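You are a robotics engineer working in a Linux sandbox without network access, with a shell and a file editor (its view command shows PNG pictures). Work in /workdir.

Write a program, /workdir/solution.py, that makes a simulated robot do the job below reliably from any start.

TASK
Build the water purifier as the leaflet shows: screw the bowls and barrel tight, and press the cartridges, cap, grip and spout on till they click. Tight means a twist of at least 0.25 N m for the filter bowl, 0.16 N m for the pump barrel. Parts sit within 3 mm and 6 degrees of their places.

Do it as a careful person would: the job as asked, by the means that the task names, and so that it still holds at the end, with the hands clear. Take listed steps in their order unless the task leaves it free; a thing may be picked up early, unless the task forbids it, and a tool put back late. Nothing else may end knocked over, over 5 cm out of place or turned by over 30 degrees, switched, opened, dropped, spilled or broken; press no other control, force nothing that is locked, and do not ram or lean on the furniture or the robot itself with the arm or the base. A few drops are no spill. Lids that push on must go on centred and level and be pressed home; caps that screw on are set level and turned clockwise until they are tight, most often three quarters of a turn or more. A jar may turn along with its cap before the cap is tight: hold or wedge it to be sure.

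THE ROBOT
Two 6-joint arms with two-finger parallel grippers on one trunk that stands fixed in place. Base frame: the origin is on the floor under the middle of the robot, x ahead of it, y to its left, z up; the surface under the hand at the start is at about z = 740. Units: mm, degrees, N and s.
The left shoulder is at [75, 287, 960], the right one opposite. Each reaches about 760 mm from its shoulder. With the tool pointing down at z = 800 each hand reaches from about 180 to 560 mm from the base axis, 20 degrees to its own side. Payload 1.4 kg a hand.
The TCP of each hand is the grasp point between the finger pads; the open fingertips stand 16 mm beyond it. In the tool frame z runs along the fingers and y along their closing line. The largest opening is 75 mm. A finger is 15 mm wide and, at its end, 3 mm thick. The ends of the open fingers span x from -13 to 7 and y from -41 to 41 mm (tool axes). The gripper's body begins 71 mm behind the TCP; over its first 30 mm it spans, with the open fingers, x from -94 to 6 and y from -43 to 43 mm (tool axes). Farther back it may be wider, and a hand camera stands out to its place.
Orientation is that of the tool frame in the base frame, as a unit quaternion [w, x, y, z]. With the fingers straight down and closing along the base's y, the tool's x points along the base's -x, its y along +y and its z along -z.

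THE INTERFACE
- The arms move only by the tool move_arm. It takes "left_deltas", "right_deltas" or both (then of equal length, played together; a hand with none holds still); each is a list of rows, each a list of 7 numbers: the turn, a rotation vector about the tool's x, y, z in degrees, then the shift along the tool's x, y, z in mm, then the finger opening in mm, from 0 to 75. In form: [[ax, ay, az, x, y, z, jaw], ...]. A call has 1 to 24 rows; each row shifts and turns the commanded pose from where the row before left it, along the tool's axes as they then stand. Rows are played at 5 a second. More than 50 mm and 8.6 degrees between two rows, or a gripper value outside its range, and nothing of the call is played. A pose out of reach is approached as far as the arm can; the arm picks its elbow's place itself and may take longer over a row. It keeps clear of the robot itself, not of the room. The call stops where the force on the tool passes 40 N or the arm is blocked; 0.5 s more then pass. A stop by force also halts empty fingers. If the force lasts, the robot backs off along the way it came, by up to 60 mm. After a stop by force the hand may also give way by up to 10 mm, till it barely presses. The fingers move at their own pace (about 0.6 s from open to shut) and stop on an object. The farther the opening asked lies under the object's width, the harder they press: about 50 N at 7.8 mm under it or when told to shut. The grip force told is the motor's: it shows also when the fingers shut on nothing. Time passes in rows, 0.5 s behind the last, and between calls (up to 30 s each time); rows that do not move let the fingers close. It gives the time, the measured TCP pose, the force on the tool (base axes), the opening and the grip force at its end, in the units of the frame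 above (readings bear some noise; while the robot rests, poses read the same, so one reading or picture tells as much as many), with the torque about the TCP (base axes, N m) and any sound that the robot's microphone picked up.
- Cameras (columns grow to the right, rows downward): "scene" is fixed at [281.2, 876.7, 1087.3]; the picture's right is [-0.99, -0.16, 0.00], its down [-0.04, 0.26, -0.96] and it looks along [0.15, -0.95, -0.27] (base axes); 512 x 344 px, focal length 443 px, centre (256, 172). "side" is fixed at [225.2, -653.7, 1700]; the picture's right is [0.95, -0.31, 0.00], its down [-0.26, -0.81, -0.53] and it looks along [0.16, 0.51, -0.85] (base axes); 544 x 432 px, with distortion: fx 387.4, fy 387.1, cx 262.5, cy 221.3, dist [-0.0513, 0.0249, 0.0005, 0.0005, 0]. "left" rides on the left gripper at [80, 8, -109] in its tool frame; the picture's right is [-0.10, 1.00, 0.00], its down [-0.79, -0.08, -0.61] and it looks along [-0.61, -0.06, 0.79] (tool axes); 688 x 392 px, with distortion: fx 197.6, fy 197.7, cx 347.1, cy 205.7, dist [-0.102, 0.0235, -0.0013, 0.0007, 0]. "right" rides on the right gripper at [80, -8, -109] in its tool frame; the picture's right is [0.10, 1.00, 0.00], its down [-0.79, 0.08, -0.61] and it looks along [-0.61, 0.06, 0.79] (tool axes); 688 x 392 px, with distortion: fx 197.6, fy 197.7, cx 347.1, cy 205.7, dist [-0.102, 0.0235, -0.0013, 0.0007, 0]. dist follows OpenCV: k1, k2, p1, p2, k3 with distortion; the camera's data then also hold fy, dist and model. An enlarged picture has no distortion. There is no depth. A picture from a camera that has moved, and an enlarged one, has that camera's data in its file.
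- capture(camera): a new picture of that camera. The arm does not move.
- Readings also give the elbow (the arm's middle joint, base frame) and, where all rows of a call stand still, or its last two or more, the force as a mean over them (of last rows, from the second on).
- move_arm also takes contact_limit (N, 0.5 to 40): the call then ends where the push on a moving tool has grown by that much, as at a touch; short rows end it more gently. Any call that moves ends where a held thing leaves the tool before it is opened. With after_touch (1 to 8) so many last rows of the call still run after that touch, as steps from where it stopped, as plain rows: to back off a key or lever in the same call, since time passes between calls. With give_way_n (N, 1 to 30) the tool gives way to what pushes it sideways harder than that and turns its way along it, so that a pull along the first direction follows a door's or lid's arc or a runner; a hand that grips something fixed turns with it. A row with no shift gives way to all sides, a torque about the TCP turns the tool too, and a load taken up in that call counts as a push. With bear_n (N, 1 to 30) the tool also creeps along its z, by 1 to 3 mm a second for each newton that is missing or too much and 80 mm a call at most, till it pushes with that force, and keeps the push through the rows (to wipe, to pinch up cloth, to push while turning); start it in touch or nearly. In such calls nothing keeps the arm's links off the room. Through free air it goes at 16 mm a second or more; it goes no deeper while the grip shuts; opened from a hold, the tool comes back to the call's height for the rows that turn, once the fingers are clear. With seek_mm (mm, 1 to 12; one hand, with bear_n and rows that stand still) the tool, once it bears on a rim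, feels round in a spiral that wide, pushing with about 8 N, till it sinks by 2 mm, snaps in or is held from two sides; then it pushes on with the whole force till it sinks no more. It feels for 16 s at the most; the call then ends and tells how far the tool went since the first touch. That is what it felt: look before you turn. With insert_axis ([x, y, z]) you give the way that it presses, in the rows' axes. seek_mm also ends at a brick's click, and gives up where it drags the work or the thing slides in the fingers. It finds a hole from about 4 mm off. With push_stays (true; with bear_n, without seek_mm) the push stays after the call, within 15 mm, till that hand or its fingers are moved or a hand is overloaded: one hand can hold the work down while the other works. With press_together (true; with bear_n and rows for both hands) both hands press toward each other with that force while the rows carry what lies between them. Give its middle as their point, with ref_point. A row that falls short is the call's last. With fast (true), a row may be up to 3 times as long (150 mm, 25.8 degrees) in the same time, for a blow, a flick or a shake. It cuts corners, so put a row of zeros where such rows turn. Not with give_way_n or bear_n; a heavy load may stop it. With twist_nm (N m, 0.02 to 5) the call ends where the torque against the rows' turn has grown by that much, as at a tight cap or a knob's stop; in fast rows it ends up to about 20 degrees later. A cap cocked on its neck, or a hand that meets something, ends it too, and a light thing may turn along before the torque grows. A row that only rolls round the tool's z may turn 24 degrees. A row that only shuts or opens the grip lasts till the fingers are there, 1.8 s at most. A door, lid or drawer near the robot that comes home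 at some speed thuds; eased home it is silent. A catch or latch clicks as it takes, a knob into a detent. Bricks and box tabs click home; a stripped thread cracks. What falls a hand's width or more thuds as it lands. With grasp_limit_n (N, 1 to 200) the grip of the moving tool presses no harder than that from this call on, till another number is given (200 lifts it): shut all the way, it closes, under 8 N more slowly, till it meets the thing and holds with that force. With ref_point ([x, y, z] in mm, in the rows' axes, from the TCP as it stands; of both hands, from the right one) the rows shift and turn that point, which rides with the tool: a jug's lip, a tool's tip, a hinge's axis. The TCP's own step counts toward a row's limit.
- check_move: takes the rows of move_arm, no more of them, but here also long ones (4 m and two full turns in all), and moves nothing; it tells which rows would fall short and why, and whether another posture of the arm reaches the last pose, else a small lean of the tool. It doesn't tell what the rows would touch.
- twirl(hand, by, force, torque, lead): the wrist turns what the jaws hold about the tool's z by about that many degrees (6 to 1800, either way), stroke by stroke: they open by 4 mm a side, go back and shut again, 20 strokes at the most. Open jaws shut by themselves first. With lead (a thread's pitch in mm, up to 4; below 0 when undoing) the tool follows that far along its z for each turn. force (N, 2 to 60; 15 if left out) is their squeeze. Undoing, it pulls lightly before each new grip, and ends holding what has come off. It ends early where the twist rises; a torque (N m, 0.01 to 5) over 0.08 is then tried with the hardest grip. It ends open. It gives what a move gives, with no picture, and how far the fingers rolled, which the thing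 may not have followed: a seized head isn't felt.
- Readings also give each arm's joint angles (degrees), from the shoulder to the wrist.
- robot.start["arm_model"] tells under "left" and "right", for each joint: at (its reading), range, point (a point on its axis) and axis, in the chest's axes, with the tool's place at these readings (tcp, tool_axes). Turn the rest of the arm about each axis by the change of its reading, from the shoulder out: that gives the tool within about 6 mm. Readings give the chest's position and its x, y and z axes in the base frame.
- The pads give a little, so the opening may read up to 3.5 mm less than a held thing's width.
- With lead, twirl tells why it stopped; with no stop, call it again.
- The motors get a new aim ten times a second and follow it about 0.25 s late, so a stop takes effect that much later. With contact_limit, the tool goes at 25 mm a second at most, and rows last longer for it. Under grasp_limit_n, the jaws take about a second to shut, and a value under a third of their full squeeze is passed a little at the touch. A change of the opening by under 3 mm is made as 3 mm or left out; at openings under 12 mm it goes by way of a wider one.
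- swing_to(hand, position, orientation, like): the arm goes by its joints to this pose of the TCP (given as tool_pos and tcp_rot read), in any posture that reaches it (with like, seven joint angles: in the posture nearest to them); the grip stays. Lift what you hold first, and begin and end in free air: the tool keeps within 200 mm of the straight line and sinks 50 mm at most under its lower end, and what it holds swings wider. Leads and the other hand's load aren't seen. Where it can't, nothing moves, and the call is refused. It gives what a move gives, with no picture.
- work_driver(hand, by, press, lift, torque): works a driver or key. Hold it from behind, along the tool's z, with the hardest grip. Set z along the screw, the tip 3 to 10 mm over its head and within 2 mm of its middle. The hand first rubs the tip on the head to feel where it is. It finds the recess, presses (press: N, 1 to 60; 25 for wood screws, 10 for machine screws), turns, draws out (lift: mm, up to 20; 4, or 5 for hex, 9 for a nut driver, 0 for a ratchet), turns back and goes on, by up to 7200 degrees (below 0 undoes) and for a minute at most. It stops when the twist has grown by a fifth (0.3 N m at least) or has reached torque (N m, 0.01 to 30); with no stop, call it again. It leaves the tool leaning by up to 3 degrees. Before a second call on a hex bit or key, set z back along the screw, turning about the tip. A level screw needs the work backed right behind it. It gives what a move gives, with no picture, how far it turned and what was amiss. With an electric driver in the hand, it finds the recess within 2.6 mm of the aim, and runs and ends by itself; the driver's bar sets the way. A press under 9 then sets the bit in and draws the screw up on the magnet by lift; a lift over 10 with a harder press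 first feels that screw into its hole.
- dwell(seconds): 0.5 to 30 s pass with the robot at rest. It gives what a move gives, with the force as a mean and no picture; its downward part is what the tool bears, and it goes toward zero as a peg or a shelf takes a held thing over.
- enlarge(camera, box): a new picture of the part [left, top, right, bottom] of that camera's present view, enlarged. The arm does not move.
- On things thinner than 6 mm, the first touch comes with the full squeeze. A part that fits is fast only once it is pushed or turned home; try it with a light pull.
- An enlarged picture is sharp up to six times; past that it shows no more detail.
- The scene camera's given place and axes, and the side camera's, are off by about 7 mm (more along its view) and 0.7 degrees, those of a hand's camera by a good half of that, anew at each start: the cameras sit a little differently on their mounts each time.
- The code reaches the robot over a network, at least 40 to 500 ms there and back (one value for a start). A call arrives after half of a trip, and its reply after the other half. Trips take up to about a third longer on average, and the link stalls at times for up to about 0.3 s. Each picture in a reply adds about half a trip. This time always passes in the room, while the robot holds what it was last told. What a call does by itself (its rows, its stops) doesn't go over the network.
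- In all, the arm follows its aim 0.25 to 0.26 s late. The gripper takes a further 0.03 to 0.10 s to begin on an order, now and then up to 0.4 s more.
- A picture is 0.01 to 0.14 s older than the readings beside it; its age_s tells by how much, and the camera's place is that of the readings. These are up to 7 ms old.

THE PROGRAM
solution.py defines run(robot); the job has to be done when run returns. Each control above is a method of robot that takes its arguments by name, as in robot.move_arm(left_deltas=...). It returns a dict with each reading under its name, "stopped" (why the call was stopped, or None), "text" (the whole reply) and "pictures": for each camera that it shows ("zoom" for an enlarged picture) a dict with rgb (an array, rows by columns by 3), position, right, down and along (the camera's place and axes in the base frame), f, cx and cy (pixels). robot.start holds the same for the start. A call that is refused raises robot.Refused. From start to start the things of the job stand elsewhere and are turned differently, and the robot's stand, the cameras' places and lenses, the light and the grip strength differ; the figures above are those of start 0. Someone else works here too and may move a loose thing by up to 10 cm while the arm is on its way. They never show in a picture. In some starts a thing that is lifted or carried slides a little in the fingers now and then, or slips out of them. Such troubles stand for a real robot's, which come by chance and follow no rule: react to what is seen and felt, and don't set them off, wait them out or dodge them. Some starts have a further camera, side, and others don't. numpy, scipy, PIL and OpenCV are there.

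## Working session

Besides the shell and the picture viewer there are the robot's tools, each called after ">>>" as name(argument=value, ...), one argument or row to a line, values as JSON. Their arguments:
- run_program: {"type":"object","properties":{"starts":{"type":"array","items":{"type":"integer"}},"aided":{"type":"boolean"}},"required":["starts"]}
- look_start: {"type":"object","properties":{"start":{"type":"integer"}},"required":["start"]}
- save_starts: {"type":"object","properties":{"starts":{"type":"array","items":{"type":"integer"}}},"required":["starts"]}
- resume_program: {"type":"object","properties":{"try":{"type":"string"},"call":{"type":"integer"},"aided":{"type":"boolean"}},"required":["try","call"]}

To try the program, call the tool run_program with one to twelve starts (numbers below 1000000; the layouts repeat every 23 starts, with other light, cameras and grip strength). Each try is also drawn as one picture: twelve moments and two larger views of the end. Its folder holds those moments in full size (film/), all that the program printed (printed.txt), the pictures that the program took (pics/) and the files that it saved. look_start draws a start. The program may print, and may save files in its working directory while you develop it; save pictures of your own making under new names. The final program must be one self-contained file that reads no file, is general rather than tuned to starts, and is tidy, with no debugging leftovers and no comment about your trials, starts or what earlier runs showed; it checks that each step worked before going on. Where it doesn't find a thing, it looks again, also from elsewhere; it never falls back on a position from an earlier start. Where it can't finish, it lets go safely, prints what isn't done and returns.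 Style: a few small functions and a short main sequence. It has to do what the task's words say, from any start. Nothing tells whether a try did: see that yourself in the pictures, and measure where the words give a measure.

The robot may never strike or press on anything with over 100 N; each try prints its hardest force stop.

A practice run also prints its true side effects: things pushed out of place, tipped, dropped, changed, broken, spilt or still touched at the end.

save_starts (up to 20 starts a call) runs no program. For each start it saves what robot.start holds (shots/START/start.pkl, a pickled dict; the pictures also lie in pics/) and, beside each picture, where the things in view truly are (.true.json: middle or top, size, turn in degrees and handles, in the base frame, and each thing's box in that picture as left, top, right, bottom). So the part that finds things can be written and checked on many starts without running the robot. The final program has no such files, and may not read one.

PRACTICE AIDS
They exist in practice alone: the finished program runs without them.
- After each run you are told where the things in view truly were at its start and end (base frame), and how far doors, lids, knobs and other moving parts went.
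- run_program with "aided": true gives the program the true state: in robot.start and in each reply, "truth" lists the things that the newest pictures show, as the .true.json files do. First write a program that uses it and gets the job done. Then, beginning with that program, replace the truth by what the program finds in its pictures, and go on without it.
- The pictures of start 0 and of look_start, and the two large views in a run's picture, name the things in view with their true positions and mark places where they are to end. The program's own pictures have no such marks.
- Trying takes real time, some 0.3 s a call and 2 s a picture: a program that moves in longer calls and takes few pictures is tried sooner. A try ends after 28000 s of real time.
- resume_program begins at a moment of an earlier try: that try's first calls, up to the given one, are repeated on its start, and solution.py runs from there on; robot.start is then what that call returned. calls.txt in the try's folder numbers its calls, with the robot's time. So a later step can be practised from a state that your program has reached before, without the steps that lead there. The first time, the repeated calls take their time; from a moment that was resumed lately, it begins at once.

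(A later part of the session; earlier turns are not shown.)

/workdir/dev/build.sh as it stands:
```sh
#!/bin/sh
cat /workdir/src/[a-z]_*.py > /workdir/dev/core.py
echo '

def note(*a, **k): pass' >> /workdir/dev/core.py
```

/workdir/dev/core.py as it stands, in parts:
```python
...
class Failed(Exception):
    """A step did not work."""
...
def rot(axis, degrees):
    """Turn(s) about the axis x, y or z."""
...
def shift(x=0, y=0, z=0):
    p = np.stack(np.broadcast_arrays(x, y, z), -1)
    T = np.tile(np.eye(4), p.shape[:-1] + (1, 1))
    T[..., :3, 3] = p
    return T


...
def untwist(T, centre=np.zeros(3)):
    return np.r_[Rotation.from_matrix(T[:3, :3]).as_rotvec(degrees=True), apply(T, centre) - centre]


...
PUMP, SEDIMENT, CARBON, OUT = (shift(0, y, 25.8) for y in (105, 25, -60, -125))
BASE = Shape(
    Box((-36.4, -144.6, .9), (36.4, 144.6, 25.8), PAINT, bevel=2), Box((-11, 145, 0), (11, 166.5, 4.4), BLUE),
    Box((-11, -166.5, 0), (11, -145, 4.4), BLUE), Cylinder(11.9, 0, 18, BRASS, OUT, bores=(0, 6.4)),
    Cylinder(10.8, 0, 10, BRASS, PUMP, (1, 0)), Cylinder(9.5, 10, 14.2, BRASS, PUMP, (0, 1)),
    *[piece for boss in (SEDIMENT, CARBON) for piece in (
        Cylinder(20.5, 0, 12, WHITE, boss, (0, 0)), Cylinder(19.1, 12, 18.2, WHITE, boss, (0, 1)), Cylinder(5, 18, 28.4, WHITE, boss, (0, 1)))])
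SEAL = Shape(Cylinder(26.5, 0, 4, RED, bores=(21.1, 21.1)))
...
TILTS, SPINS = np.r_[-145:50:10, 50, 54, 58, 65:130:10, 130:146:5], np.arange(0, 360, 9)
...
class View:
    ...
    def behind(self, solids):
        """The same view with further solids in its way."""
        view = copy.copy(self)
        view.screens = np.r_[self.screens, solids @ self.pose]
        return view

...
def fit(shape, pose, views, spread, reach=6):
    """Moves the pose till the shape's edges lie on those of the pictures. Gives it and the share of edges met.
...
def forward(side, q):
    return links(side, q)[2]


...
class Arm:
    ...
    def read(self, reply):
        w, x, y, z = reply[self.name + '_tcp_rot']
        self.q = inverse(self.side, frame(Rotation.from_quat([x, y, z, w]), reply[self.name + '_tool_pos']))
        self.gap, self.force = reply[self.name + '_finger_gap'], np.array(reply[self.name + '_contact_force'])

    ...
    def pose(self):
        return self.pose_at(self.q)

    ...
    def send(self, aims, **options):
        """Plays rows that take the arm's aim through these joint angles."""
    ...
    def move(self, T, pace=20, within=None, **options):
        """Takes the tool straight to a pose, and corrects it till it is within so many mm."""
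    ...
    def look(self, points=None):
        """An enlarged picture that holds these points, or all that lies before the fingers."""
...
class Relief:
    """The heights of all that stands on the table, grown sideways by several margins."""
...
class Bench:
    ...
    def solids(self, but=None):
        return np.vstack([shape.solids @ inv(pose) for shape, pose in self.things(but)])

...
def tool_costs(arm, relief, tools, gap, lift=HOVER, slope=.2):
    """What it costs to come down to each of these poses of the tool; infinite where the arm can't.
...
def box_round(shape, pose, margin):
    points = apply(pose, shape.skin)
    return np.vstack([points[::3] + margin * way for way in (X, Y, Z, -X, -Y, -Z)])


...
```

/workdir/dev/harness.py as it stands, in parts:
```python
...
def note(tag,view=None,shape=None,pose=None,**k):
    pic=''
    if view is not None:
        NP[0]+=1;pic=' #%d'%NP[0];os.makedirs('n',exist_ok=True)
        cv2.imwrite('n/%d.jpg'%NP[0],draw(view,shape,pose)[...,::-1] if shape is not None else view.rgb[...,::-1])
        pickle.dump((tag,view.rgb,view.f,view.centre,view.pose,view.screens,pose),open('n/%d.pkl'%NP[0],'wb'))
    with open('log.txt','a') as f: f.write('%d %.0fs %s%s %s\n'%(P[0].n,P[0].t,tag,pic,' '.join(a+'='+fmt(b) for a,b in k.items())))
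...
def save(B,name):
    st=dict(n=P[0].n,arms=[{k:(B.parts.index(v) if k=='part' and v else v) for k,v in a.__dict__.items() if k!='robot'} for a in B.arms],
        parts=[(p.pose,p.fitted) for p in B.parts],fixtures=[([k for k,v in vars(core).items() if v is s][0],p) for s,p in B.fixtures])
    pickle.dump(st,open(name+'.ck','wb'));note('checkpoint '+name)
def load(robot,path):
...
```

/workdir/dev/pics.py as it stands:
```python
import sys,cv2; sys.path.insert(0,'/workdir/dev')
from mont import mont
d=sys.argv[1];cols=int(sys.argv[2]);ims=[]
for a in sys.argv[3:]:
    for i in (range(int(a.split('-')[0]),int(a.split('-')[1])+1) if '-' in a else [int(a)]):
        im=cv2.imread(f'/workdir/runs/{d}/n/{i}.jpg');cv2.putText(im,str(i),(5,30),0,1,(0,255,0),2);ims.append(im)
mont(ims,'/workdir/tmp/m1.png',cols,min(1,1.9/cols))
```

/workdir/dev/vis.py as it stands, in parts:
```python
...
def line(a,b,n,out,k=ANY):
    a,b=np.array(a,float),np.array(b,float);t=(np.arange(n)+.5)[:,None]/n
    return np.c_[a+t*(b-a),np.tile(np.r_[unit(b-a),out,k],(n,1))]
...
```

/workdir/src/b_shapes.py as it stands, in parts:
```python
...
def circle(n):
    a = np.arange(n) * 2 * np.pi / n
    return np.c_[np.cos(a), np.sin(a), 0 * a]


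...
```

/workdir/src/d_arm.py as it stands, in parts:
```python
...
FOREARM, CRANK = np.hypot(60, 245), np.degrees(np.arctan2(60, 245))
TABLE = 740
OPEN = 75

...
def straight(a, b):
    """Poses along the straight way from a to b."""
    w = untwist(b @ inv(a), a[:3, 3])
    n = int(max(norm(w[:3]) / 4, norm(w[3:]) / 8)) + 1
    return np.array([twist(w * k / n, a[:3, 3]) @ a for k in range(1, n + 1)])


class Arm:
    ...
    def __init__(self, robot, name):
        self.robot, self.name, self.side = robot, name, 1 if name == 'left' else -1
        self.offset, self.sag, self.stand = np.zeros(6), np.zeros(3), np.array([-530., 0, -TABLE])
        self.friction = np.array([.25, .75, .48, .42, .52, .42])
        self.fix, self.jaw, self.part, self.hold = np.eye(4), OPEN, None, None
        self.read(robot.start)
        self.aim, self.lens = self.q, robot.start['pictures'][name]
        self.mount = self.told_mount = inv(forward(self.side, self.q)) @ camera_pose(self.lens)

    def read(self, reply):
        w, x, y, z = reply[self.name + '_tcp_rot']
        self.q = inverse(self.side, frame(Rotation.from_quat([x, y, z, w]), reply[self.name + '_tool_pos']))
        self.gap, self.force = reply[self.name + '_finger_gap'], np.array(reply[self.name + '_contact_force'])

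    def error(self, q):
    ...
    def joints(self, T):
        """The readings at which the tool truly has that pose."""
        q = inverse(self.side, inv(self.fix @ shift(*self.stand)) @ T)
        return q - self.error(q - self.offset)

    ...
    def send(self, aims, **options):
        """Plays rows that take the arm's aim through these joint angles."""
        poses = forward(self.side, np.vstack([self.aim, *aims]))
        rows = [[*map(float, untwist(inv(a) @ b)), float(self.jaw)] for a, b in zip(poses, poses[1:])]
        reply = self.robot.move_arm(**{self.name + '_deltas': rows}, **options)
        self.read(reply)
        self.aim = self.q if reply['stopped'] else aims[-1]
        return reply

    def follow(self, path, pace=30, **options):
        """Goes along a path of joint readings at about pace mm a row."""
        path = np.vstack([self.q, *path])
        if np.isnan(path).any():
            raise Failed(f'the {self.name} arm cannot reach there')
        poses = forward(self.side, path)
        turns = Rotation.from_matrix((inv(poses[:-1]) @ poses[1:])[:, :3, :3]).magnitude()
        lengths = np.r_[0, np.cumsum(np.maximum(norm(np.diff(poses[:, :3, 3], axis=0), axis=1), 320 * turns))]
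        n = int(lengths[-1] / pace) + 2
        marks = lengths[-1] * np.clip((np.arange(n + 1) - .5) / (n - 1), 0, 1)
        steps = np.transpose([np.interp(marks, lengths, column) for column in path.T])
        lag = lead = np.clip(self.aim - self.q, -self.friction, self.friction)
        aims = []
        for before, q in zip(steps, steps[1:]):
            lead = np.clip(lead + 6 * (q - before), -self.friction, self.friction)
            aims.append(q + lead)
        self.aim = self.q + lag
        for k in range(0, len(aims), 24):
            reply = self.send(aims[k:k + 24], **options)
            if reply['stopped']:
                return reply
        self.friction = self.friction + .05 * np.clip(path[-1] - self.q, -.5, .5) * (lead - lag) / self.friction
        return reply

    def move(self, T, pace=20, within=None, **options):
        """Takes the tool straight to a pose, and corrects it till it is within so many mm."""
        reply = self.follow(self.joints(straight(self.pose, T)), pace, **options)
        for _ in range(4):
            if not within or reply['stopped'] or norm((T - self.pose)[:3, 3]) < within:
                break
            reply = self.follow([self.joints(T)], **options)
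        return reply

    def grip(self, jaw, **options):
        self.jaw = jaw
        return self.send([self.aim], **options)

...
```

```bash
cd /workdir && cat dev/dbg.py dev/mont.py; ls runs/002*/ runs/002*/pics | head -60
```

```text
from core import *
import pickle,time
from mont import mont
np.set_printoptions(precision=2,suppress=True,linewidth=170)
def pic_pose(p): return frame(Rotation.from_matrix(np.array([p['right'],p['down'],p['along']]).T),p['position'])
def draw(v,shape,pose,col=(255,255,0),im=None):
    im=v.rgb.copy() if im is None else im
    E=shape.edges(pose,v.pose[:3,3]);E=E[v.sees(E[:,:3])]
    for u in v.project(E[:,:3]): cv2.circle(im,(int(u[0]*16),int(u[1]*16)),12,col,-1,cv2.LINE_AA,4)
    return im
def show(ims,cols=2,scale=1.,out='/workdir/tmp/m1.png'): mont([i[...,::-1] for i in ims],out,cols,scale)
def load_arms(d,start=0):
    class R: start=pickle.load(open('/workdir/shots/0/start.pkl','rb'))
    A={}
    for n,st in d['arms'].items():
        a=Arm(R,n);a.__dict__.update(st);A[n]=a
    return A
def load_views(path):
    d=pickle.load(open(path,'rb'));A=load_arms(d);V=[]
    for tag,n,q,gap,rgb,f,c in d['log']:
        a=A[n];v=View(dict(rgb=rgb,f=f,cx=c[0]+.5,cy=c[1]+.5),a.pose_at(q)@a.mount,hand_solids(gap)[:3]@a.mount);v.tag,v.arm,v.q=tag,a,q;V.append(v)
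    return d,A,V
def plane(v,T,x0,x1,y0,y1,s=4,grid=10):
    xs,ys=np.arange(x0,x1,1/s),np.arange(y1,y0,-1/s);G=np.stack(np.meshgrid(xs,ys,[0]),-1)[:,:,0]
    im=sample(v.rgb,v.project(G@T[:3,:3].T+T[:3,3])).copy()
    for x in range(int(np.ceil(x0/grid))*grid,x1,grid):
        for y in range(int(np.ceil(y0/grid))*grid,y1,grid): cv2.circle(im,(int((x-x0)*s),int((y1-y)*s)),3 if x==y==0 else 1,(0,255,0),-1)
    return im

SH={'bowl seal':SEAL,'pump piston':PISTON,'sediment cartridge':cartridge(WHITE),'carbon cartridge':cartridge(BLACK),'filter bowl':BOWL,'pump barrel':BARREL,'barrel cap':CAP,'pump grip':GRIP,'purifier spout':SPOUT}
def true_pose(t,stand):
    S=SH[t['name']];c=np.array(t['centre'])+stand*[1,1,0]-[0,0,740]
    if t['tilt']<45: R=rot('z',t['yaw'])
    elif 'spout' in t['name']: R=rot('z',t['yaw']+180)@rot('x',-90)@rot('z',173)
    else: R=rot('z',t['yaw'])@rot('y',90)
    return shift(*c)@R@shift(*-S.middle)

def true_bench(s,flip=0):
    import json,glob
    class R: start=pickle.load(open('/workdir/shots/0/start.pkl','rb'))
    B=Bench(R);seen={}
    for f in glob.glob(f'/workdir/shots/{s}/pics/*.true.json'):
        d=json.load(open(f)); d=d if isinstance(d,list) else d.get('things',d)
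        for t in d: seen[(t['name'],tuple(t['centre']))]=t
    pis=[t for t in seen.values() if 'piston' in t['name']][0]['centre'];base=np.array([pis[0]-48,pis[1]-240,740.])
    for a in B.arms: a.stand=-base
    for t in seen.values():
        p=[p for p in B.parts if p.pose is None and p.name in(t['name'],t['name'].split()[-1])][0];c=t['centre']-base
        p.pose=shift(*c[:2])@rot('z',0 if t['tilt']<45 else t['yaw']+(-90 if p.keyed else 180*flip))@p.rests[0]
        if p.name=='piston': B.fixtures+=[(HOLDER,shift(*c[:2])),(Shape(Box((-19.5,-19.5,0),(19.5,19.5,20),WOOD)),shift(c[0]+75,c[1]-70))]
    B.fixtures.append((RACK,shift(*((B.parts[0].middle+B.parts[1].middle)/2)[:2])))
    return B
import sys,cv2,numpy as np
def mont(files,out,cols=2,scale=1.0):
    ims=[cv2.imread(f) if isinstance(f,str) else f for f in files]
    h=max(i.shape[0] for i in ims);w=max(i.shape[1] for i in ims)
    rows=(len(ims)+cols-1)//cols
    M=np.zeros((rows*h,cols*w,3),np.uint8)
    for k,i in enumerate(ims):
        M[k//cols*h:k//cols*h+i.shape[0],k%cols*w:k%cols*w+i.shape[1]]=i
    if scale!=1: M=cv2.resize(M,None,fx=scale,fy=scale,interpolation=cv2.INTER_AREA)
    cv2.imwrite(out,M)
if __name__=='__main__':
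    mont(sys.argv[4:],sys.argv[1],int(sys.argv[2]),float(sys.argv[3]))
runs/002_start0/:
calls.txt
film
film.png
pics
printed.txt
solution.py

runs/002_start0/pics:
000_left.json
000_left.png
000_right.json
000_right.png
000_scene.json
000_scene.png
000_side.json
000_side.png
001_zoom.json
001_zoom.png
002_zoom.json
002_zoom.png
003_zoom.json
003_zoom.png
004_zoom.json
004_zoom.png
005_zoom.json
005_zoom.png
```

```bash
cd /workdir && python3 dev/mont.py tmp/m1.png 2 1.3 runs/002_start0/pics/00[1-4]_zoom.png; ls runs/002_start0/pics runs/004_start0/pics runs/005_start0/pics | grep png | tr '\n' ' '
```

```text
000_left.png 000_right.png 000_scene.png 000_side.png 001_zoom.png 002_zoom.png 003_zoom.png 004_zoom.png 005_zoom.png 000_left.png 000_right.png 000_scene.png 000_side.png 010_left.png 011_zoom.png 012_zoom.png 000_left.png 000_right.png 000_scene.png 000_side.png 002_left.png 003_zoom.png 004_zoom.png 005_zoom.png 006_zoom.png 007_zoom.png 008_zoom.png 009_zoom.png 011_left.png 012_zoom.png 013_zoom.png 014_zoom.png 015_zoom.png 016_zoom.png 017_zoom.png 018_zoom.png 020_zoom.png 
```

View /workdir/tmp/m1.png

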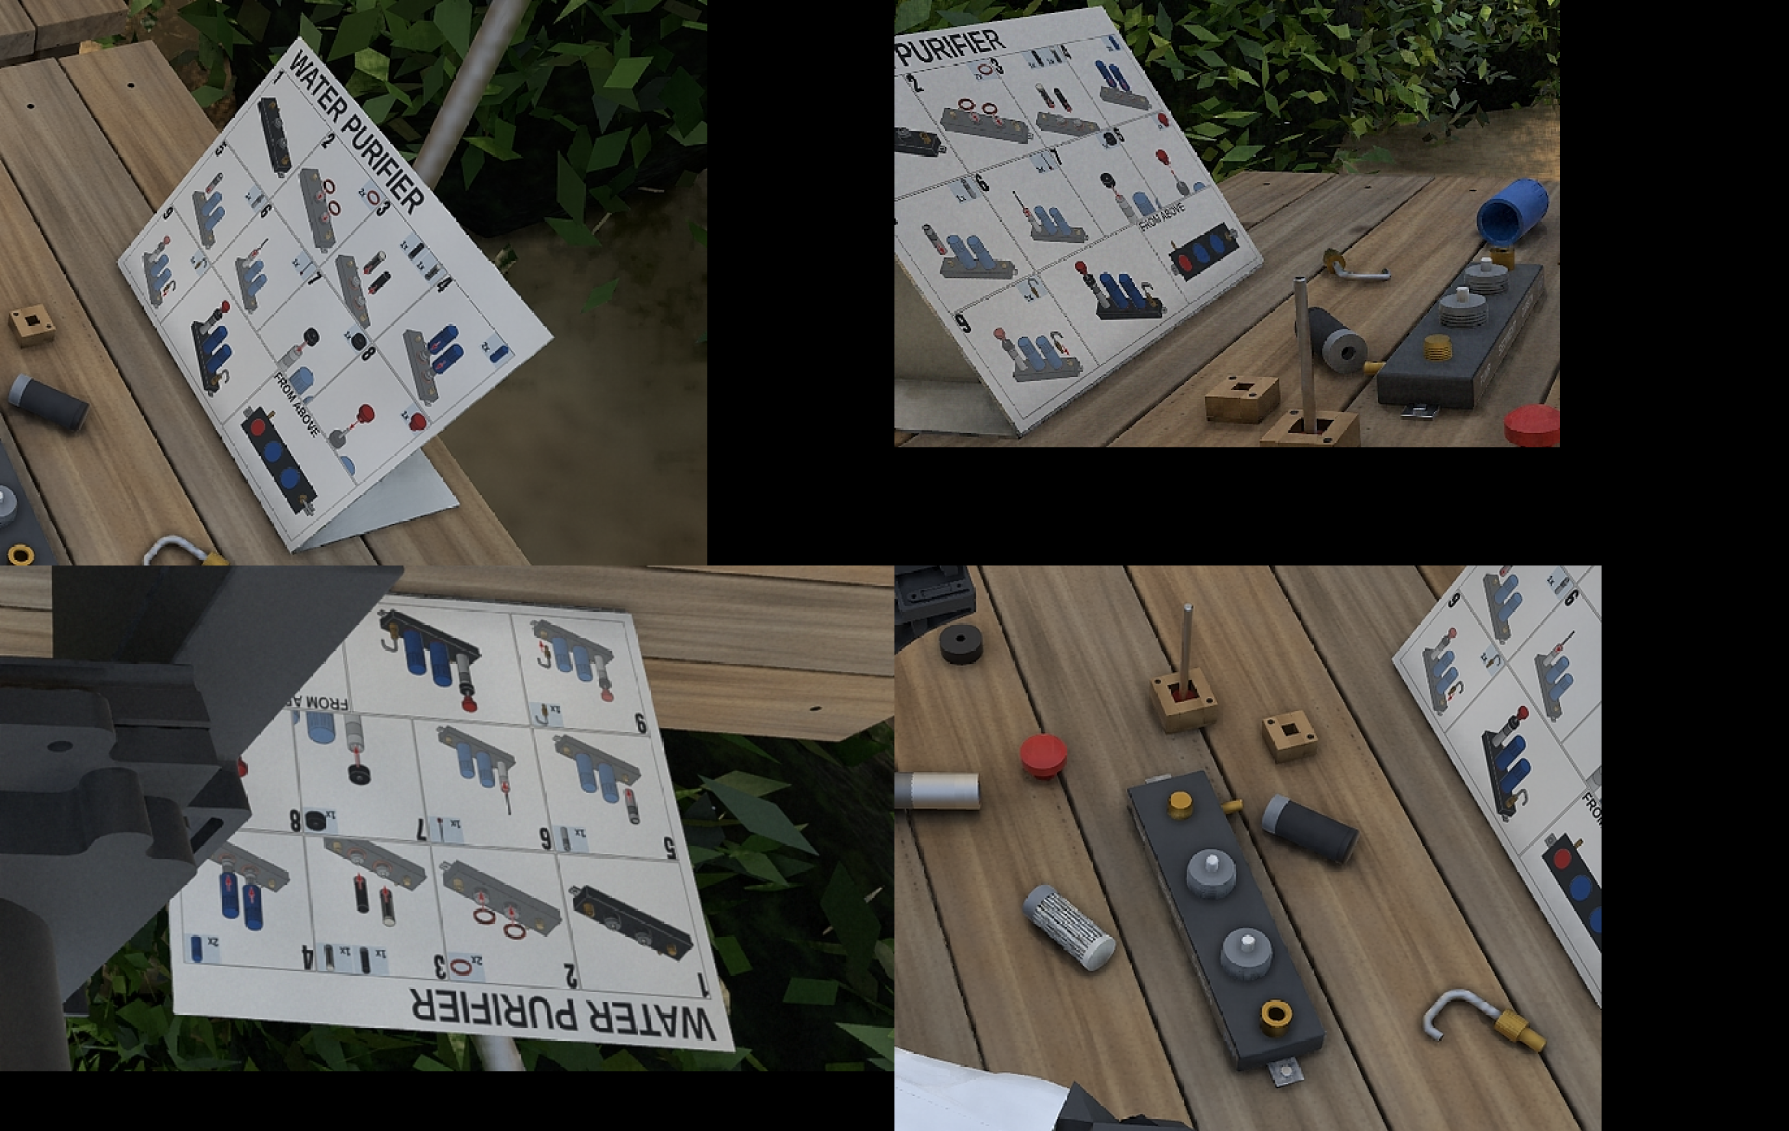

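```bash
cd /workdir && python3 dev/pics.py 017_start0 2 21-24
```

```text
(no output)
```

View /workdir/tmp/m1.png

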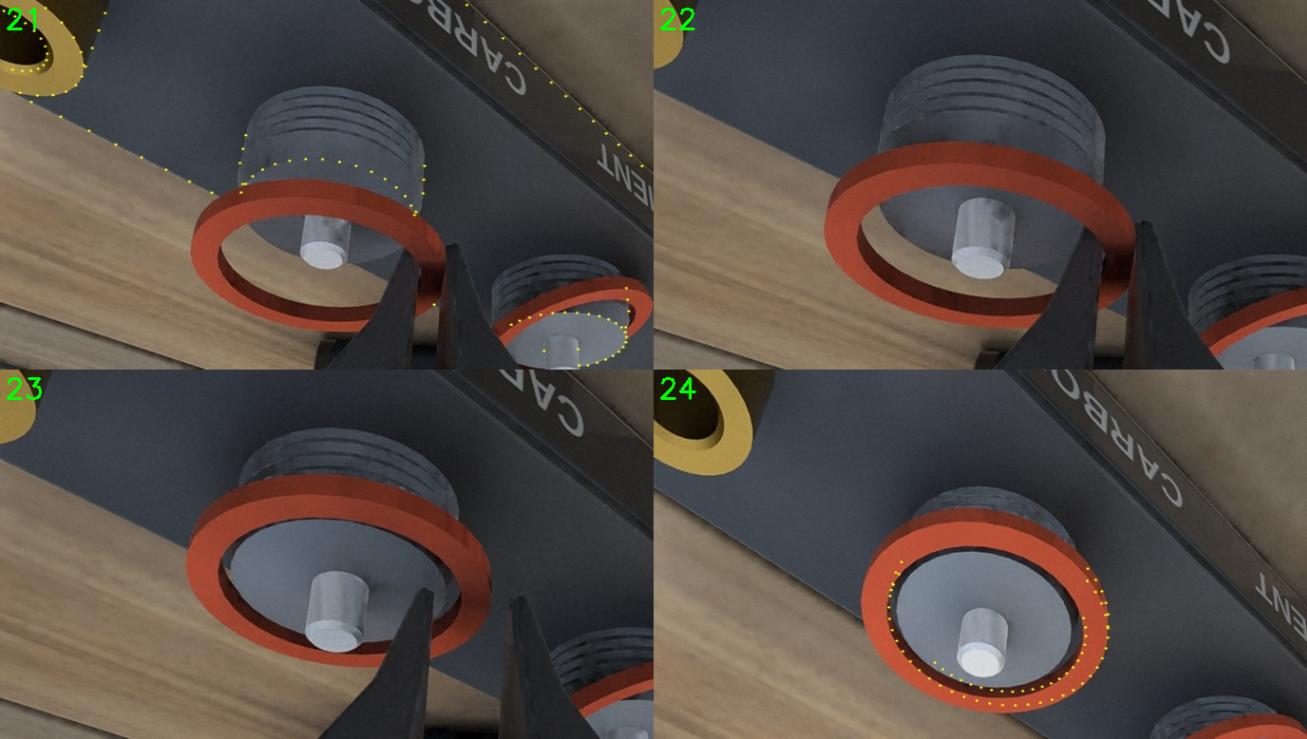

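```bash
cd /workdir && cat > solution.py <<'EOF'
import sys; sys.path.insert(0,'/workdir/dev')
from harness import *
@guarded
def run(robot):
    B=load(robot,'017_start0/seals');arm=B.arms[1];L=[]
    arm.move(shift(z=25)@arm.pose)
    def rec(tag,see=False):
        d=None
        if see:
            v=arm.look(box_round(BASE,np.eye(4),5));seen,met=fit(BASE,np.eye(4),[v],[.5,.5,.5,3,3,3],8);d=untwist(inv(seen),arm.pose[:3,3])
        L.append((tag,arm.aim.copy(),arm.q.copy(),arm.force.copy(),d))
    a0=arm.q.copy()
    for k in list(range(0,20))+list(range(20,-20,-1))+list(range(-20,10)):
        arm.send([a0+.1*k]);rec('loop')
    rng=np.random.default_rng(1)
    for size,n in ((1.5,4),(2.5,6),(2.5,3)):
        d=size*np.array([1,-1,-1,1,1,1.])
        for k in range(8):
            g=a0+rng.uniform(-.3,.3,6)
            arm.send([g+d*.5,g+d*1.3,g+d*1.3]+[g+d*1.3*(1-(i+1)/n) for i in range(n)]);rec('ilc%s_%s'%(size,n),True)
    for k in range(8):
        g=a0+rng.uniform(-.5,.5,6)
        arm.send([g+(-1)**i*arm.friction*(3.0-i*.14) for i in range(21)]+[g]);rec('dither',True)
    pickle.dump((L,arm.friction),open('L.pkl','wb'))
EOF
```

```text
(no output)
```

>>> resume_program(
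  try="017_start0",
  call=163,
)

```text
start 0: the program ran to its end; ended at 387 s after 140 calls; force stops 0; side effects: none; picture: runs/018_start0/film.png
truly, at the start (base frame, mm): bowl seal middle [450.0, -288.0, 752.0], turned -90.0 degrees; bowl seal middle [450.0, -372.0, 752.0], turned -90.0 degrees; pump piston middle [560.0, 210.0, 806.0], turned -90.0 degrees; sediment cartridge middle [383.0, -9.0, 756.0], turned -63.0 degrees; carbon cartridge middle [615.0, 27.0, 756.0], turned -49.0 degrees; filter bowl middle [381.0, -492.0, 767.0], turned 25.0 degrees; filter bowl middle [543.0, -371.0, 767.0], turned 85.0 degrees; pump barrel middle [302.0, 174.0, 756.0], turned -18.0 degrees; barrel cap middle [380.0, 353.0, 747.0], turned 163.0 degrees; pump grip middle [415.0, 178.0, 755.0], turned -10.0 degrees; purifier spout middle [672.0, -201.0, 747.0], turned -150.0 degrees
truly, at the end (base frame, mm): bowl seal middle [509.0, -4.0, 780.0], turned -86.0 degrees; bowl seal middle [509.0, -90.0, 784.0], turned -42.0 degrees; pump piston middle [560.0, 210.0, 806.0], turned -90.0 degrees; sediment cartridge middle [383.0, -9.0, 756.0], turned -63.0 degrees; carbon cartridge middle [615.0, 27.0, 756.0], turned -49.0 degrees; filter bowl middle [381.0, -492.0, 767.0], turned 25.0 degrees; filter bowl middle [543.0, -371.0, 767.0], turned 85.0 degrees; pump barrel middle [302.0, 174.0, 756.0], turned -18.0 degrees; barrel cap middle [380.0, 353.0, 747.0], turned 163.0 degrees; pump grip middle [415.0, 178.0, 755.0], turned -10.0 degrees; purifier spout middle [672.0, -201.0, 747.0], turned -150.0 degrees; leaflet middle [871.0, -2.0, 873.0], turned -90.0 degrees
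EXC     return self._answer()
           ~~~~~~~~~~~~^^
Refused: row 2 steps farther than a row can; nothing moved
```

```bash
cd /workdir && sed -i 's/(3.0-i\*.14)/(1.8-i*.07)/; s/^    for k in range(8):\n        g=a0+rng.uniform(-.5/X/' solution.py && python3 - <<'EOF'
s=open('/workdir/solution.py').read()
s=s.replace("        L.append((tag,arm.aim.copy(),arm.q.copy(),arm.force.copy(),d))","        L.append((tag,arm.aim.copy(),arm.q.copy(),arm.force.copy(),d));pickle.dump((L,arm.friction),open('L.pkl','wb'))")
open('/workdir/solution.py','w').write(s)
EOF
```

```text
(no output)
```

>>> resume_program(
  try="017_start0",
  call=163,
)

```text
start 0: the program ran to its end; ended at 428 s after 155 calls; force stops 0; side effects: none; picture: runs/019_start0/film.png
truly, at the start (base frame, mm): bowl seal middle [450.0, -288.0, 752.0], turned -90.0 degrees; bowl seal middle [450.0, -372.0, 752.0], turned -90.0 degrees; pump piston middle [560.0, 210.0, 806.0], turned -90.0 degrees; sediment cartridge middle [383.0, -9.0, 756.0], turned -63.0 degrees; carbon cartridge middle [615.0, 27.0, 756.0], turned -49.0 degrees; filter bowl middle [381.0, -492.0, 767.0], turned 25.0 degrees; filter bowl middle [543.0, -371.0, 767.0], turned 85.0 degrees; pump barrel middle [302.0, 174.0, 756.0], turned -18.0 degrees; barrel cap middle [380.0, 353.0, 747.0], turned 163.0 degrees; pump grip middle [415.0, 178.0, 755.0], turned -10.0 degrees; purifier spout middle [672.0, -201.0, 747.0], turned -150.0 degrees
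truly, at the end (base frame, mm): bowl seal middle [509.0, -4.0, 780.0], turned -86.0 degrees; bowl seal middle [509.0, -90.0, 784.0], turned -42.0 degrees; pump piston middle [560.0, 210.0, 806.0], turned -90.0 degrees; sediment cartridge middle [383.0, -9.0, 756.0], turned -63.0 degrees; carbon cartridge middle [615.0, 27.0, 756.0], turned -49.0 degrees; filter bowl middle [381.0, -492.0, 767.0], turned 25.0 degrees; filter bowl middle [543.0, -371.0, 767.0], turned 85.0 degrees; pump barrel middle [302.0, 174.0, 756.0], turned -18.0 degrees; barrel cap middle [380.0, 353.0, 747.0], turned 163.0 degrees; pump grip middle [415.0, 178.0, 755.0], turned -10.0 degrees; purifier spout middle [672.0, -201.0, 747.0], turned -150.0 degrees; leaflet middle [871.0, -2.0, 873.0], turned -90.0 degrees
```

```bash
cd /workdir && cat > tmp/t9.py <<'EOF'
import sys; sys.path.insert(0,'/workdir/dev')
from dbg import *
L,fr=pickle.load(open('/workdir/runs/019_start0/L.pkl','rb'));print(fr)
A=np.array([l[1] for l in L if l[0]=='loop']);Q=np.array([l[2] for l in L if l[0]=='loop']);F=np.array([l[3] for l in L if l[0]=='loop'])
a0=A[0];print(a0)
im=np.full((700,1050,3),255,np.uint8)
for j in range(6):
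    o=np.array([175+350*(j%3),175+350*(j//3)])
    cv2.line(im,tuple(o-[160,-160]),tuple(o+[160,-160]),(200,200,200))
    P=np.int32(o+np.c_[A[:,j]-a0[j],-(Q[:,j]-a0[j])]*80)
    cv2.polylines(im,[P],False,(255,0,0))
    for p in P: cv2.circle(im,tuple(p),2,(0,0,255),-1)
cv2.imwrite('/workdir/tmp/m1.png',im)
for tag in dict.fromkeys(l[0] for l in L):
    if tag=='loop': continue
    R=[l for l in L if l[0]==tag];D=np.array([l[2]-l[1] for l in R]);E=np.array([forward(-1,l[2])[:3,3]-forward(-1,l[1])[:3,3] for l in R]);V=np.array([l[4] for l in R])
    print(tag,'lag',D.mean(0),D.std(0),'\n   mm',E.mean(0),E.std(0),'\n   vis',V.mean(0),V.std(0))
EOF
python3 tmp/t9.py
```

```text
[0.11 0.98 0.59 0.51 0.42 0.43]
[ 25.44  39.28  76.61  41.64  -8.36 -13.69]
ilc1.5_4 lag [ 0.38 -0.68 -0.68  0.59  0.6   0.42] [0.07 0.14 0.28 0.2  0.11 0.1 ] 
   mm [0.88 2.42 8.48] [0.82 0.38 2.07] 
   vis [-0.11  0.04  0.23 -1.01  2.44  0.23] [0.03 0.11 0.02 0.26 0.12 0.1 ]
ilc2.5_6 lag [ 0.38 -1.08 -0.37  0.55  0.63  0.55] [0.06 0.16 0.19 0.18 0.12 0.06] 
   mm [ 0.1   1.99 10.04] [0.41 0.4  0.85] 
   vis [-0.11  0.02  0.21 -0.87  2.49  0.47] [0.02 0.1  0.01 0.21 0.09 0.12]
ilc2.5_3 lag [ 0.31 -0.99 -0.78  0.86  0.57  0.44] [0.08 0.21 0.22 0.15 0.09 0.11] 
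   mm [ 0.89  1.89 11.21] [0.62 0.49 1.14] 
   vis [-0.11  0.02  0.2  -0.92  2.36  0.42] [0.03 0.04 0.02 0.09 0.09 0.15]
dither lag [ 0.12  0.31 -0.81  0.82  0.08  0.03] [0.09 0.12 0.19 0.13 0.08 0.07] 
   mm [-0.15  0.8   0.97] [0.62 0.72 1.26] 
   vis [-0.07  0.3   0.15 -0.11  1.33  0.03] [0.03 0.2  0.06 0.59 0.65 0.14]
```

View /workdir/tmp/m1.png

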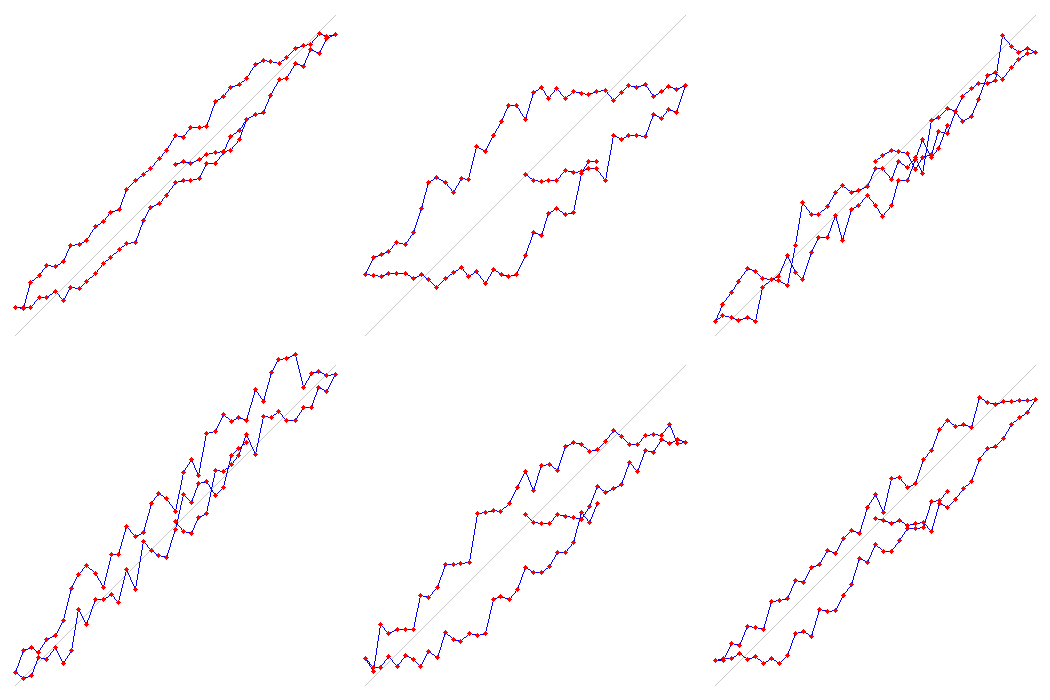

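```bash
cd /workdir && python3 - <<'EOF'
import re
p='src/d_arm.py';s=open(p).read()
s=s.replace("        self.friction = np.array([.25, .75, .48, .42, .52, .42])\n","")
s=s.replace("TABLE = 740\n","FRICTION = np.array([.22, .65, .3, .3, .42, .35])\nTABLE = 740\n")
s=s.replace("self.friction = self.friction + .05 * np.clip(path[-1] - self.q, -.5, .5) * (lead - lag) / self.friction\n        return reply","return reply")
s=s.replace("self.friction","FRICTION")
a=s.index("    def move(self, T");b=s.index("    def grip(")
s=s[:a]+'''    def move(self, T, pace=20, **options):
        """Takes the tool straight to a pose."""
        self.goal = T
        return self.follow(self.joints(straight(self.pose, T)), pace, **options)

    def step(self, T, **options):
        """A short move that also makes up for most of what the last one fell short."""
        last, goal = self.joints(self.goal), self.joints(T)
        if np.isnan(goal - last).any():
            raise Failed(f'the {self.name} arm cannot reach there')
        self.goal = T
        return self.send([self.aim + goal - last + np.clip((last - self.q) * [1.2, .6, .6, .6, .8, .8], -1, 1)], **options)

'''+s[b:]
s=s.replace("self.gap, self.force = reply[self.name + '_finger_gap'], np.array(reply[self.name + '_contact_force'])","self.gap, self.force = reply[self.name + '_finger_gap'], np.array(reply[self.name + '_contact_force'])\n        self.torque = np.array(reply[self.name + '_ft_torque'])")
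open(p,'w').write(s)
EOF
sh dev/build.sh
cat > solution.py <<'EOF'
import sys; sys.path.insert(0,'/workdir/dev')
from harness import *
@guarded
def run(robot):
    B=load(robot,'017_start0/seals');arm=B.arms[1];L=[]
    def rec(tag,r):
        L.append((tag,arm.aim.copy(),arm.q.copy(),arm.force.copy(),arm.torque.copy(),r[arm.name+'_joint angles']));pickle.dump(L,open('L.pkl','wb'))
    for boss in (CARBON,SEDIMENT):
        tools=boss@shift(z=4)@rot('z',SPINS)@rot('y',160)@shift(-5,0,-16)
        tool=tools[tool_costs(arm,Relief([]),tools,46).argmin()]
        arm.jaw=46;arm.move(shift(z=60)@tool);arm.move(shift(z=40)@tool,8)
        box=box_round(SEAL,boss@shift(z=5),22)
        for h in (34,29,25,22,20,18,15,12,9,6,3,0,-3,-6,-9,-12,-15):
            if h>17:
                v=arm.look(box);seen,met=fit(BASE,np.eye(4),[v.behind(SEAL.solids@inv(boss@shift(z=16)))],[.4,.4,.4,3,3,3],14);arm.fix=inv(seen)@arm.fix
                note('see',met=met,off=untwist(arm.pose@inv(arm.goal),boss[:3,3]),fix=untwist(seen,boss[:3,3]))
                r=arm.step(shift(z=h)@tool)
            else:
                g=shift(z=h)@tool;r=arm.send([arm.aim+arm.joints(g)-arm.joints(arm.goal)]);arm.goal=g
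                note('push',arm.look(box) if h in(15,6,-6) else None,h=h,at=untwist(arm.pose@inv(tool),boss[:3,3]),F=arm.force,M=arm.torque*100)
            rec('h%d'%h,r)
            if arm.force[2]>22 or r['stopped']: break
        arm.send([arm.joints(shift(z=10)@tool)]);arm.move(shift(z=50)@tool,10);note('after',arm.look(box))
    save(B,'seals')
EOF
```

```text
(no output)
```

>>> resume_program(
  try="017_start0",
  call=163,
)

```text
start 0: the program ran to its end; ended at 300 s after 62 calls; force stops 0; side effects: none; picture: runs/020_start0/film.png
truly, at the start (base frame, mm): bowl seal middle [450.0, -288.0, 752.0], turned -90.0 degrees; bowl seal middle [450.0, -372.0, 752.0], turned -90.0 degrees; pump piston middle [560.0, 210.0, 806.0], turned -90.0 degrees; sediment cartridge middle [383.0, -9.0, 756.0], turned -63.0 degrees; carbon cartridge middle [615.0, 27.0, 756.0], turned -49.0 degrees; filter bowl middle [381.0, -492.0, 767.0], turned 25.0 degrees; filter bowl middle [543.0, -371.0, 767.0], turned 85.0 degrees; pump barrel middle [302.0, 174.0, 756.0], turned -18.0 degrees; barrel cap middle [380.0, 353.0, 747.0], turned 163.0 degrees; pump grip middle [415.0, 178.0, 755.0], turned -10.0 degrees; purifier spout middle [672.0, -201.0, 747.0], turned -150.0 degrees
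truly, at the end (base frame, mm): bowl seal middle [509.0, -4.0, 779.0], turned -87.0 degrees; bowl seal middle [511.0, -89.0, 781.0], turned -42.0 degrees; pump piston middle [560.0, 210.0, 806.0], turned -90.0 degrees; sediment cartridge middle [383.0, -9.0, 756.0], turned -63.0 degrees; carbon cartridge middle [615.0, 27.0, 756.0], turned -49.0 degrees; filter bowl middle [381.0, -492.0, 767.0], turned 25.0 degrees; filter bowl middle [543.0, -371.0, 767.0], turned 85.0 degrees; pump barrel middle [302.0, 174.0, 756.0], turned -18.0 degrees; barrel cap middle [380.0, 353.0, 747.0], turned 163.0 degrees; pump grip middle [415.0, 178.0, 755.0], turned -10.0 degrees; purifier spout middle [672.0, -201.0, 747.0], turned -150.0 degrees; leaflet middle [871.0, -2.0, 873.0], turned -90.0 degrees
```

```bash
cd /workdir && cat runs/020_start0/log.txt; python3 dev/pics.py 020_start0 4 1-8
```

```text
166 260s see met=0.57 off=[-0.5 0.3 0.3 -0.5 2.8 3.1] fix=[0.1 -0.3 -0.3 1.0 -3.1 -0.6]
168 261s see met=0.55 off=[-0.2 0.1 -0.4 -0.0 -0.6 2.1] fix=[-0.1 0.2 -0.1 0.3 -0.2 -0.1]
170 262s see met=0.58 off=[-0.1 -0.2 -0.5 1.3 -1.6 1.3] fix=[0.0 0.1 0.0 -0.5 0.2 0.1]
172 263s see met=0.67 off=[-0.2 0.1 -0.5 -0.1 -2.3 -0.4] fix=[0.0 -0.0 0.1 -0.3 0.5 0.2]
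174 264s see met=0.62 off=[-0.3 0.2 -0.4 -0.5 -2.6 -1.2] fix=[0.0 -0.0 0.1 -0.4 1.1 -0.0]
176 265s see met=0.64 off=[0.0 -0.3 -0.3 1.7 -1.3 -0.3] fix=[0.0 0.0 0.1 -0.4 0.4 -0.1]
179 267s push #1 h=15 at=[-0.1 -0.0 -0.3 0.5 -0.8 16.9] F=[-2.2 -0.1 1.1] M=[-3.0 -3.0 -1.0]
180 268s push h=12 at=[-0.2 -0.0 -0.1 0.2 -0.6 16.8] F=[-1.6 -1.1 2.6] M=[-5.0 0.0 -7.0]
181 268s push h=9 at=[-0.1 0.0 -0.1 0.4 -0.9 16.8] F=[-1.3 -0.8 3.8] M=[-3.0 7.0 -4.0]
183 269s push #2 h=6 at=[-0.1 -0.0 -0.2 0.5 -0.8 16.2] F=[-1.9 -0.6 4.7] M=[-7.0 3.0 -5.0]
184 270s push h=3 at=[-0.0 -0.1 -0.1 0.8 -0.3 15.9] F=[0.1 -0.2 5.4] M=[-3.0 5.0 2.0]
185 271s push h=0 at=[-0.0 -0.1 -0.1 0.8 -0.3 15.6] F=[-2.2 0.0 6.8] M=[-5.0 8.0 4.0]
186 272s push h=-3 at=[0.1 -0.4 -0.1 2.2 -0.5 14.2] F=[-0.3 0.0 10.4] M=[-9.0 5.0 -3.0]
188 273s push #3 h=-6 at=[0.1 -0.5 -0.3 2.0 -0.1 14.0] F=[-1.0 -0.9 9.1] M=[-6.0 1.0 -2.0]
189 274s push h=-9 at=[0.1 -0.5 -0.1 1.9 0.2 13.7] F=[-1.5 -1.0 10.1] M=[-6.0 8.0 3.0]
190 274s push h=-12 at=[0.2 -0.5 -0.1 2.1 0.2 13.2] F=[-2.4 -2.1 11.8] M=[-4.0 6.0 -4.0]
191 275s push h=-15 at=[0.2 -0.5 -0.1 2.0 0.5 13.0] F=[-2.9 -1.9 10.8] M=[-4.0 7.0 -3.0]
194 278s after #4 
197 281s see met=0.59 off=[0.1 -0.5 -0.2 2.0 0.1 4.6] fix=[0.1 -0.0 0.1 0.2 1.4 0.6]
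199 282s see met=0.76 off=[-0.2 0.4 -0.2 -0.6 -1.0 -1.9] fix=[0.0 -0.2 0.0 -0.0 0.2 0.0]
201 284s see met=0.75 off=[-0.0 0.1 -0.2 0.7 0.2 -0.1] fix=[-0.0 0.1 -0.0 -0.7 -0.9 -0.3]
203 285s see met=0.70 off=[-0.2 0.2 -0.1 -1.0 -0.9 -1.3] fix=[0.1 0.1 -0.1 0.6 0.3 0.2]
205 286s see met=0.72 off=[-0.1 0.2 -0.2 -1.1 -1.0 1.5] fix=[-0.0 0.0 0.0 -0.0 0.3 -0.2]
207 287s see met=0.77 off=[0.2 -0.4 0.1 1.4 0.4 0.5] fix=[-0.0 -0.0 0.0 0.1 0.1 0.3]
210 288s push #5 h=15 at=[0.1 -0.4 0.1 0.8 0.1 18.3] F=[-0.6 -1.2 1.2] M=[-3.0 0.0 -4.0]
211 290s push h=12 at=[0.2 -0.4 0.3 1.0 0.5 17.9] F=[1.6 -0.6 1.0] M=[-4.0 11.0 2.0]
212 290s push h=9 at=[0.0 -0.3 0.3 1.6 0.4 11.1] F=[-0.1 -0.7 0.1] M=[-4.0 5.0 3.0]
214 291s push #6 h=6 at=[0.0 -0.4 0.1 2.2 0.7 9.4] F=[0.0 -0.2 1.7] M=[-7.0 2.0 -1.0]
215 292s push h=3 at=[0.1 -0.4 0.3 2.2 0.9 6.7] F=[-0.9 -0.8 1.7] M=[-2.0 1.0 -3.0]
216 293s push h=0 at=[0.1 -0.4 0.3 2.2 0.9 6.5] F=[0.7 0.3 2.8] M=[-3.0 2.0 2.0]
217 294s push h=-3 at=[0.1 -0.5 0.3 2.2 0.9 6.2] F=[0.7 -0.5 3.6] M=[-1.0 8.0 1.0]
219 294s push #7 h=-6 at=[0.2 -0.8 0.1 2.9 1.1 3.4] F=[0.4 0.6 3.0] M=[-9.0 6.0 -1.0]
220 296s push h=-9 at=[0.3 -0.8 0.3 2.8 1.5 3.3] F=[-0.3 0.4 4.9] M=[-4.0 6.0 -1.0]
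221 296s push h=-12 at=[0.3 -0.8 0.3 2.7 1.4 3.0] F=[-0.6 -0.5 5.8] M=[3.0 5.0 3.0]
222 297s push h=-15 at=[0.3 -0.8 0.3 2.7 1.3 2.9] F=[0.5 -0.1 6.0] M=[-2.0 4.0 3.0]
225 300s after #8 
225 300s checkpoint seals 
```

View /workdir/tmp/m1.png

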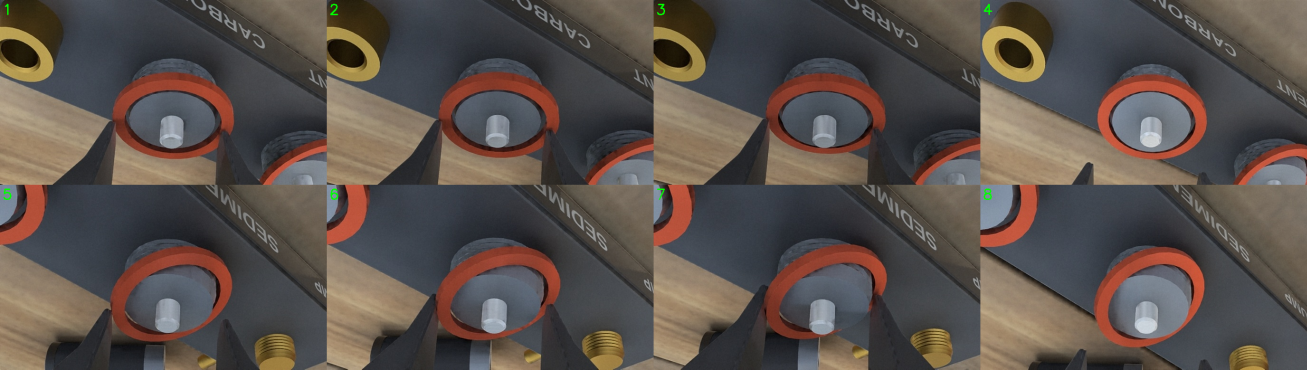

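```bash
cd /workdir && python3 dev/pics.py 020_start0 2 1 3 5 7
```

```text
(no output)
```

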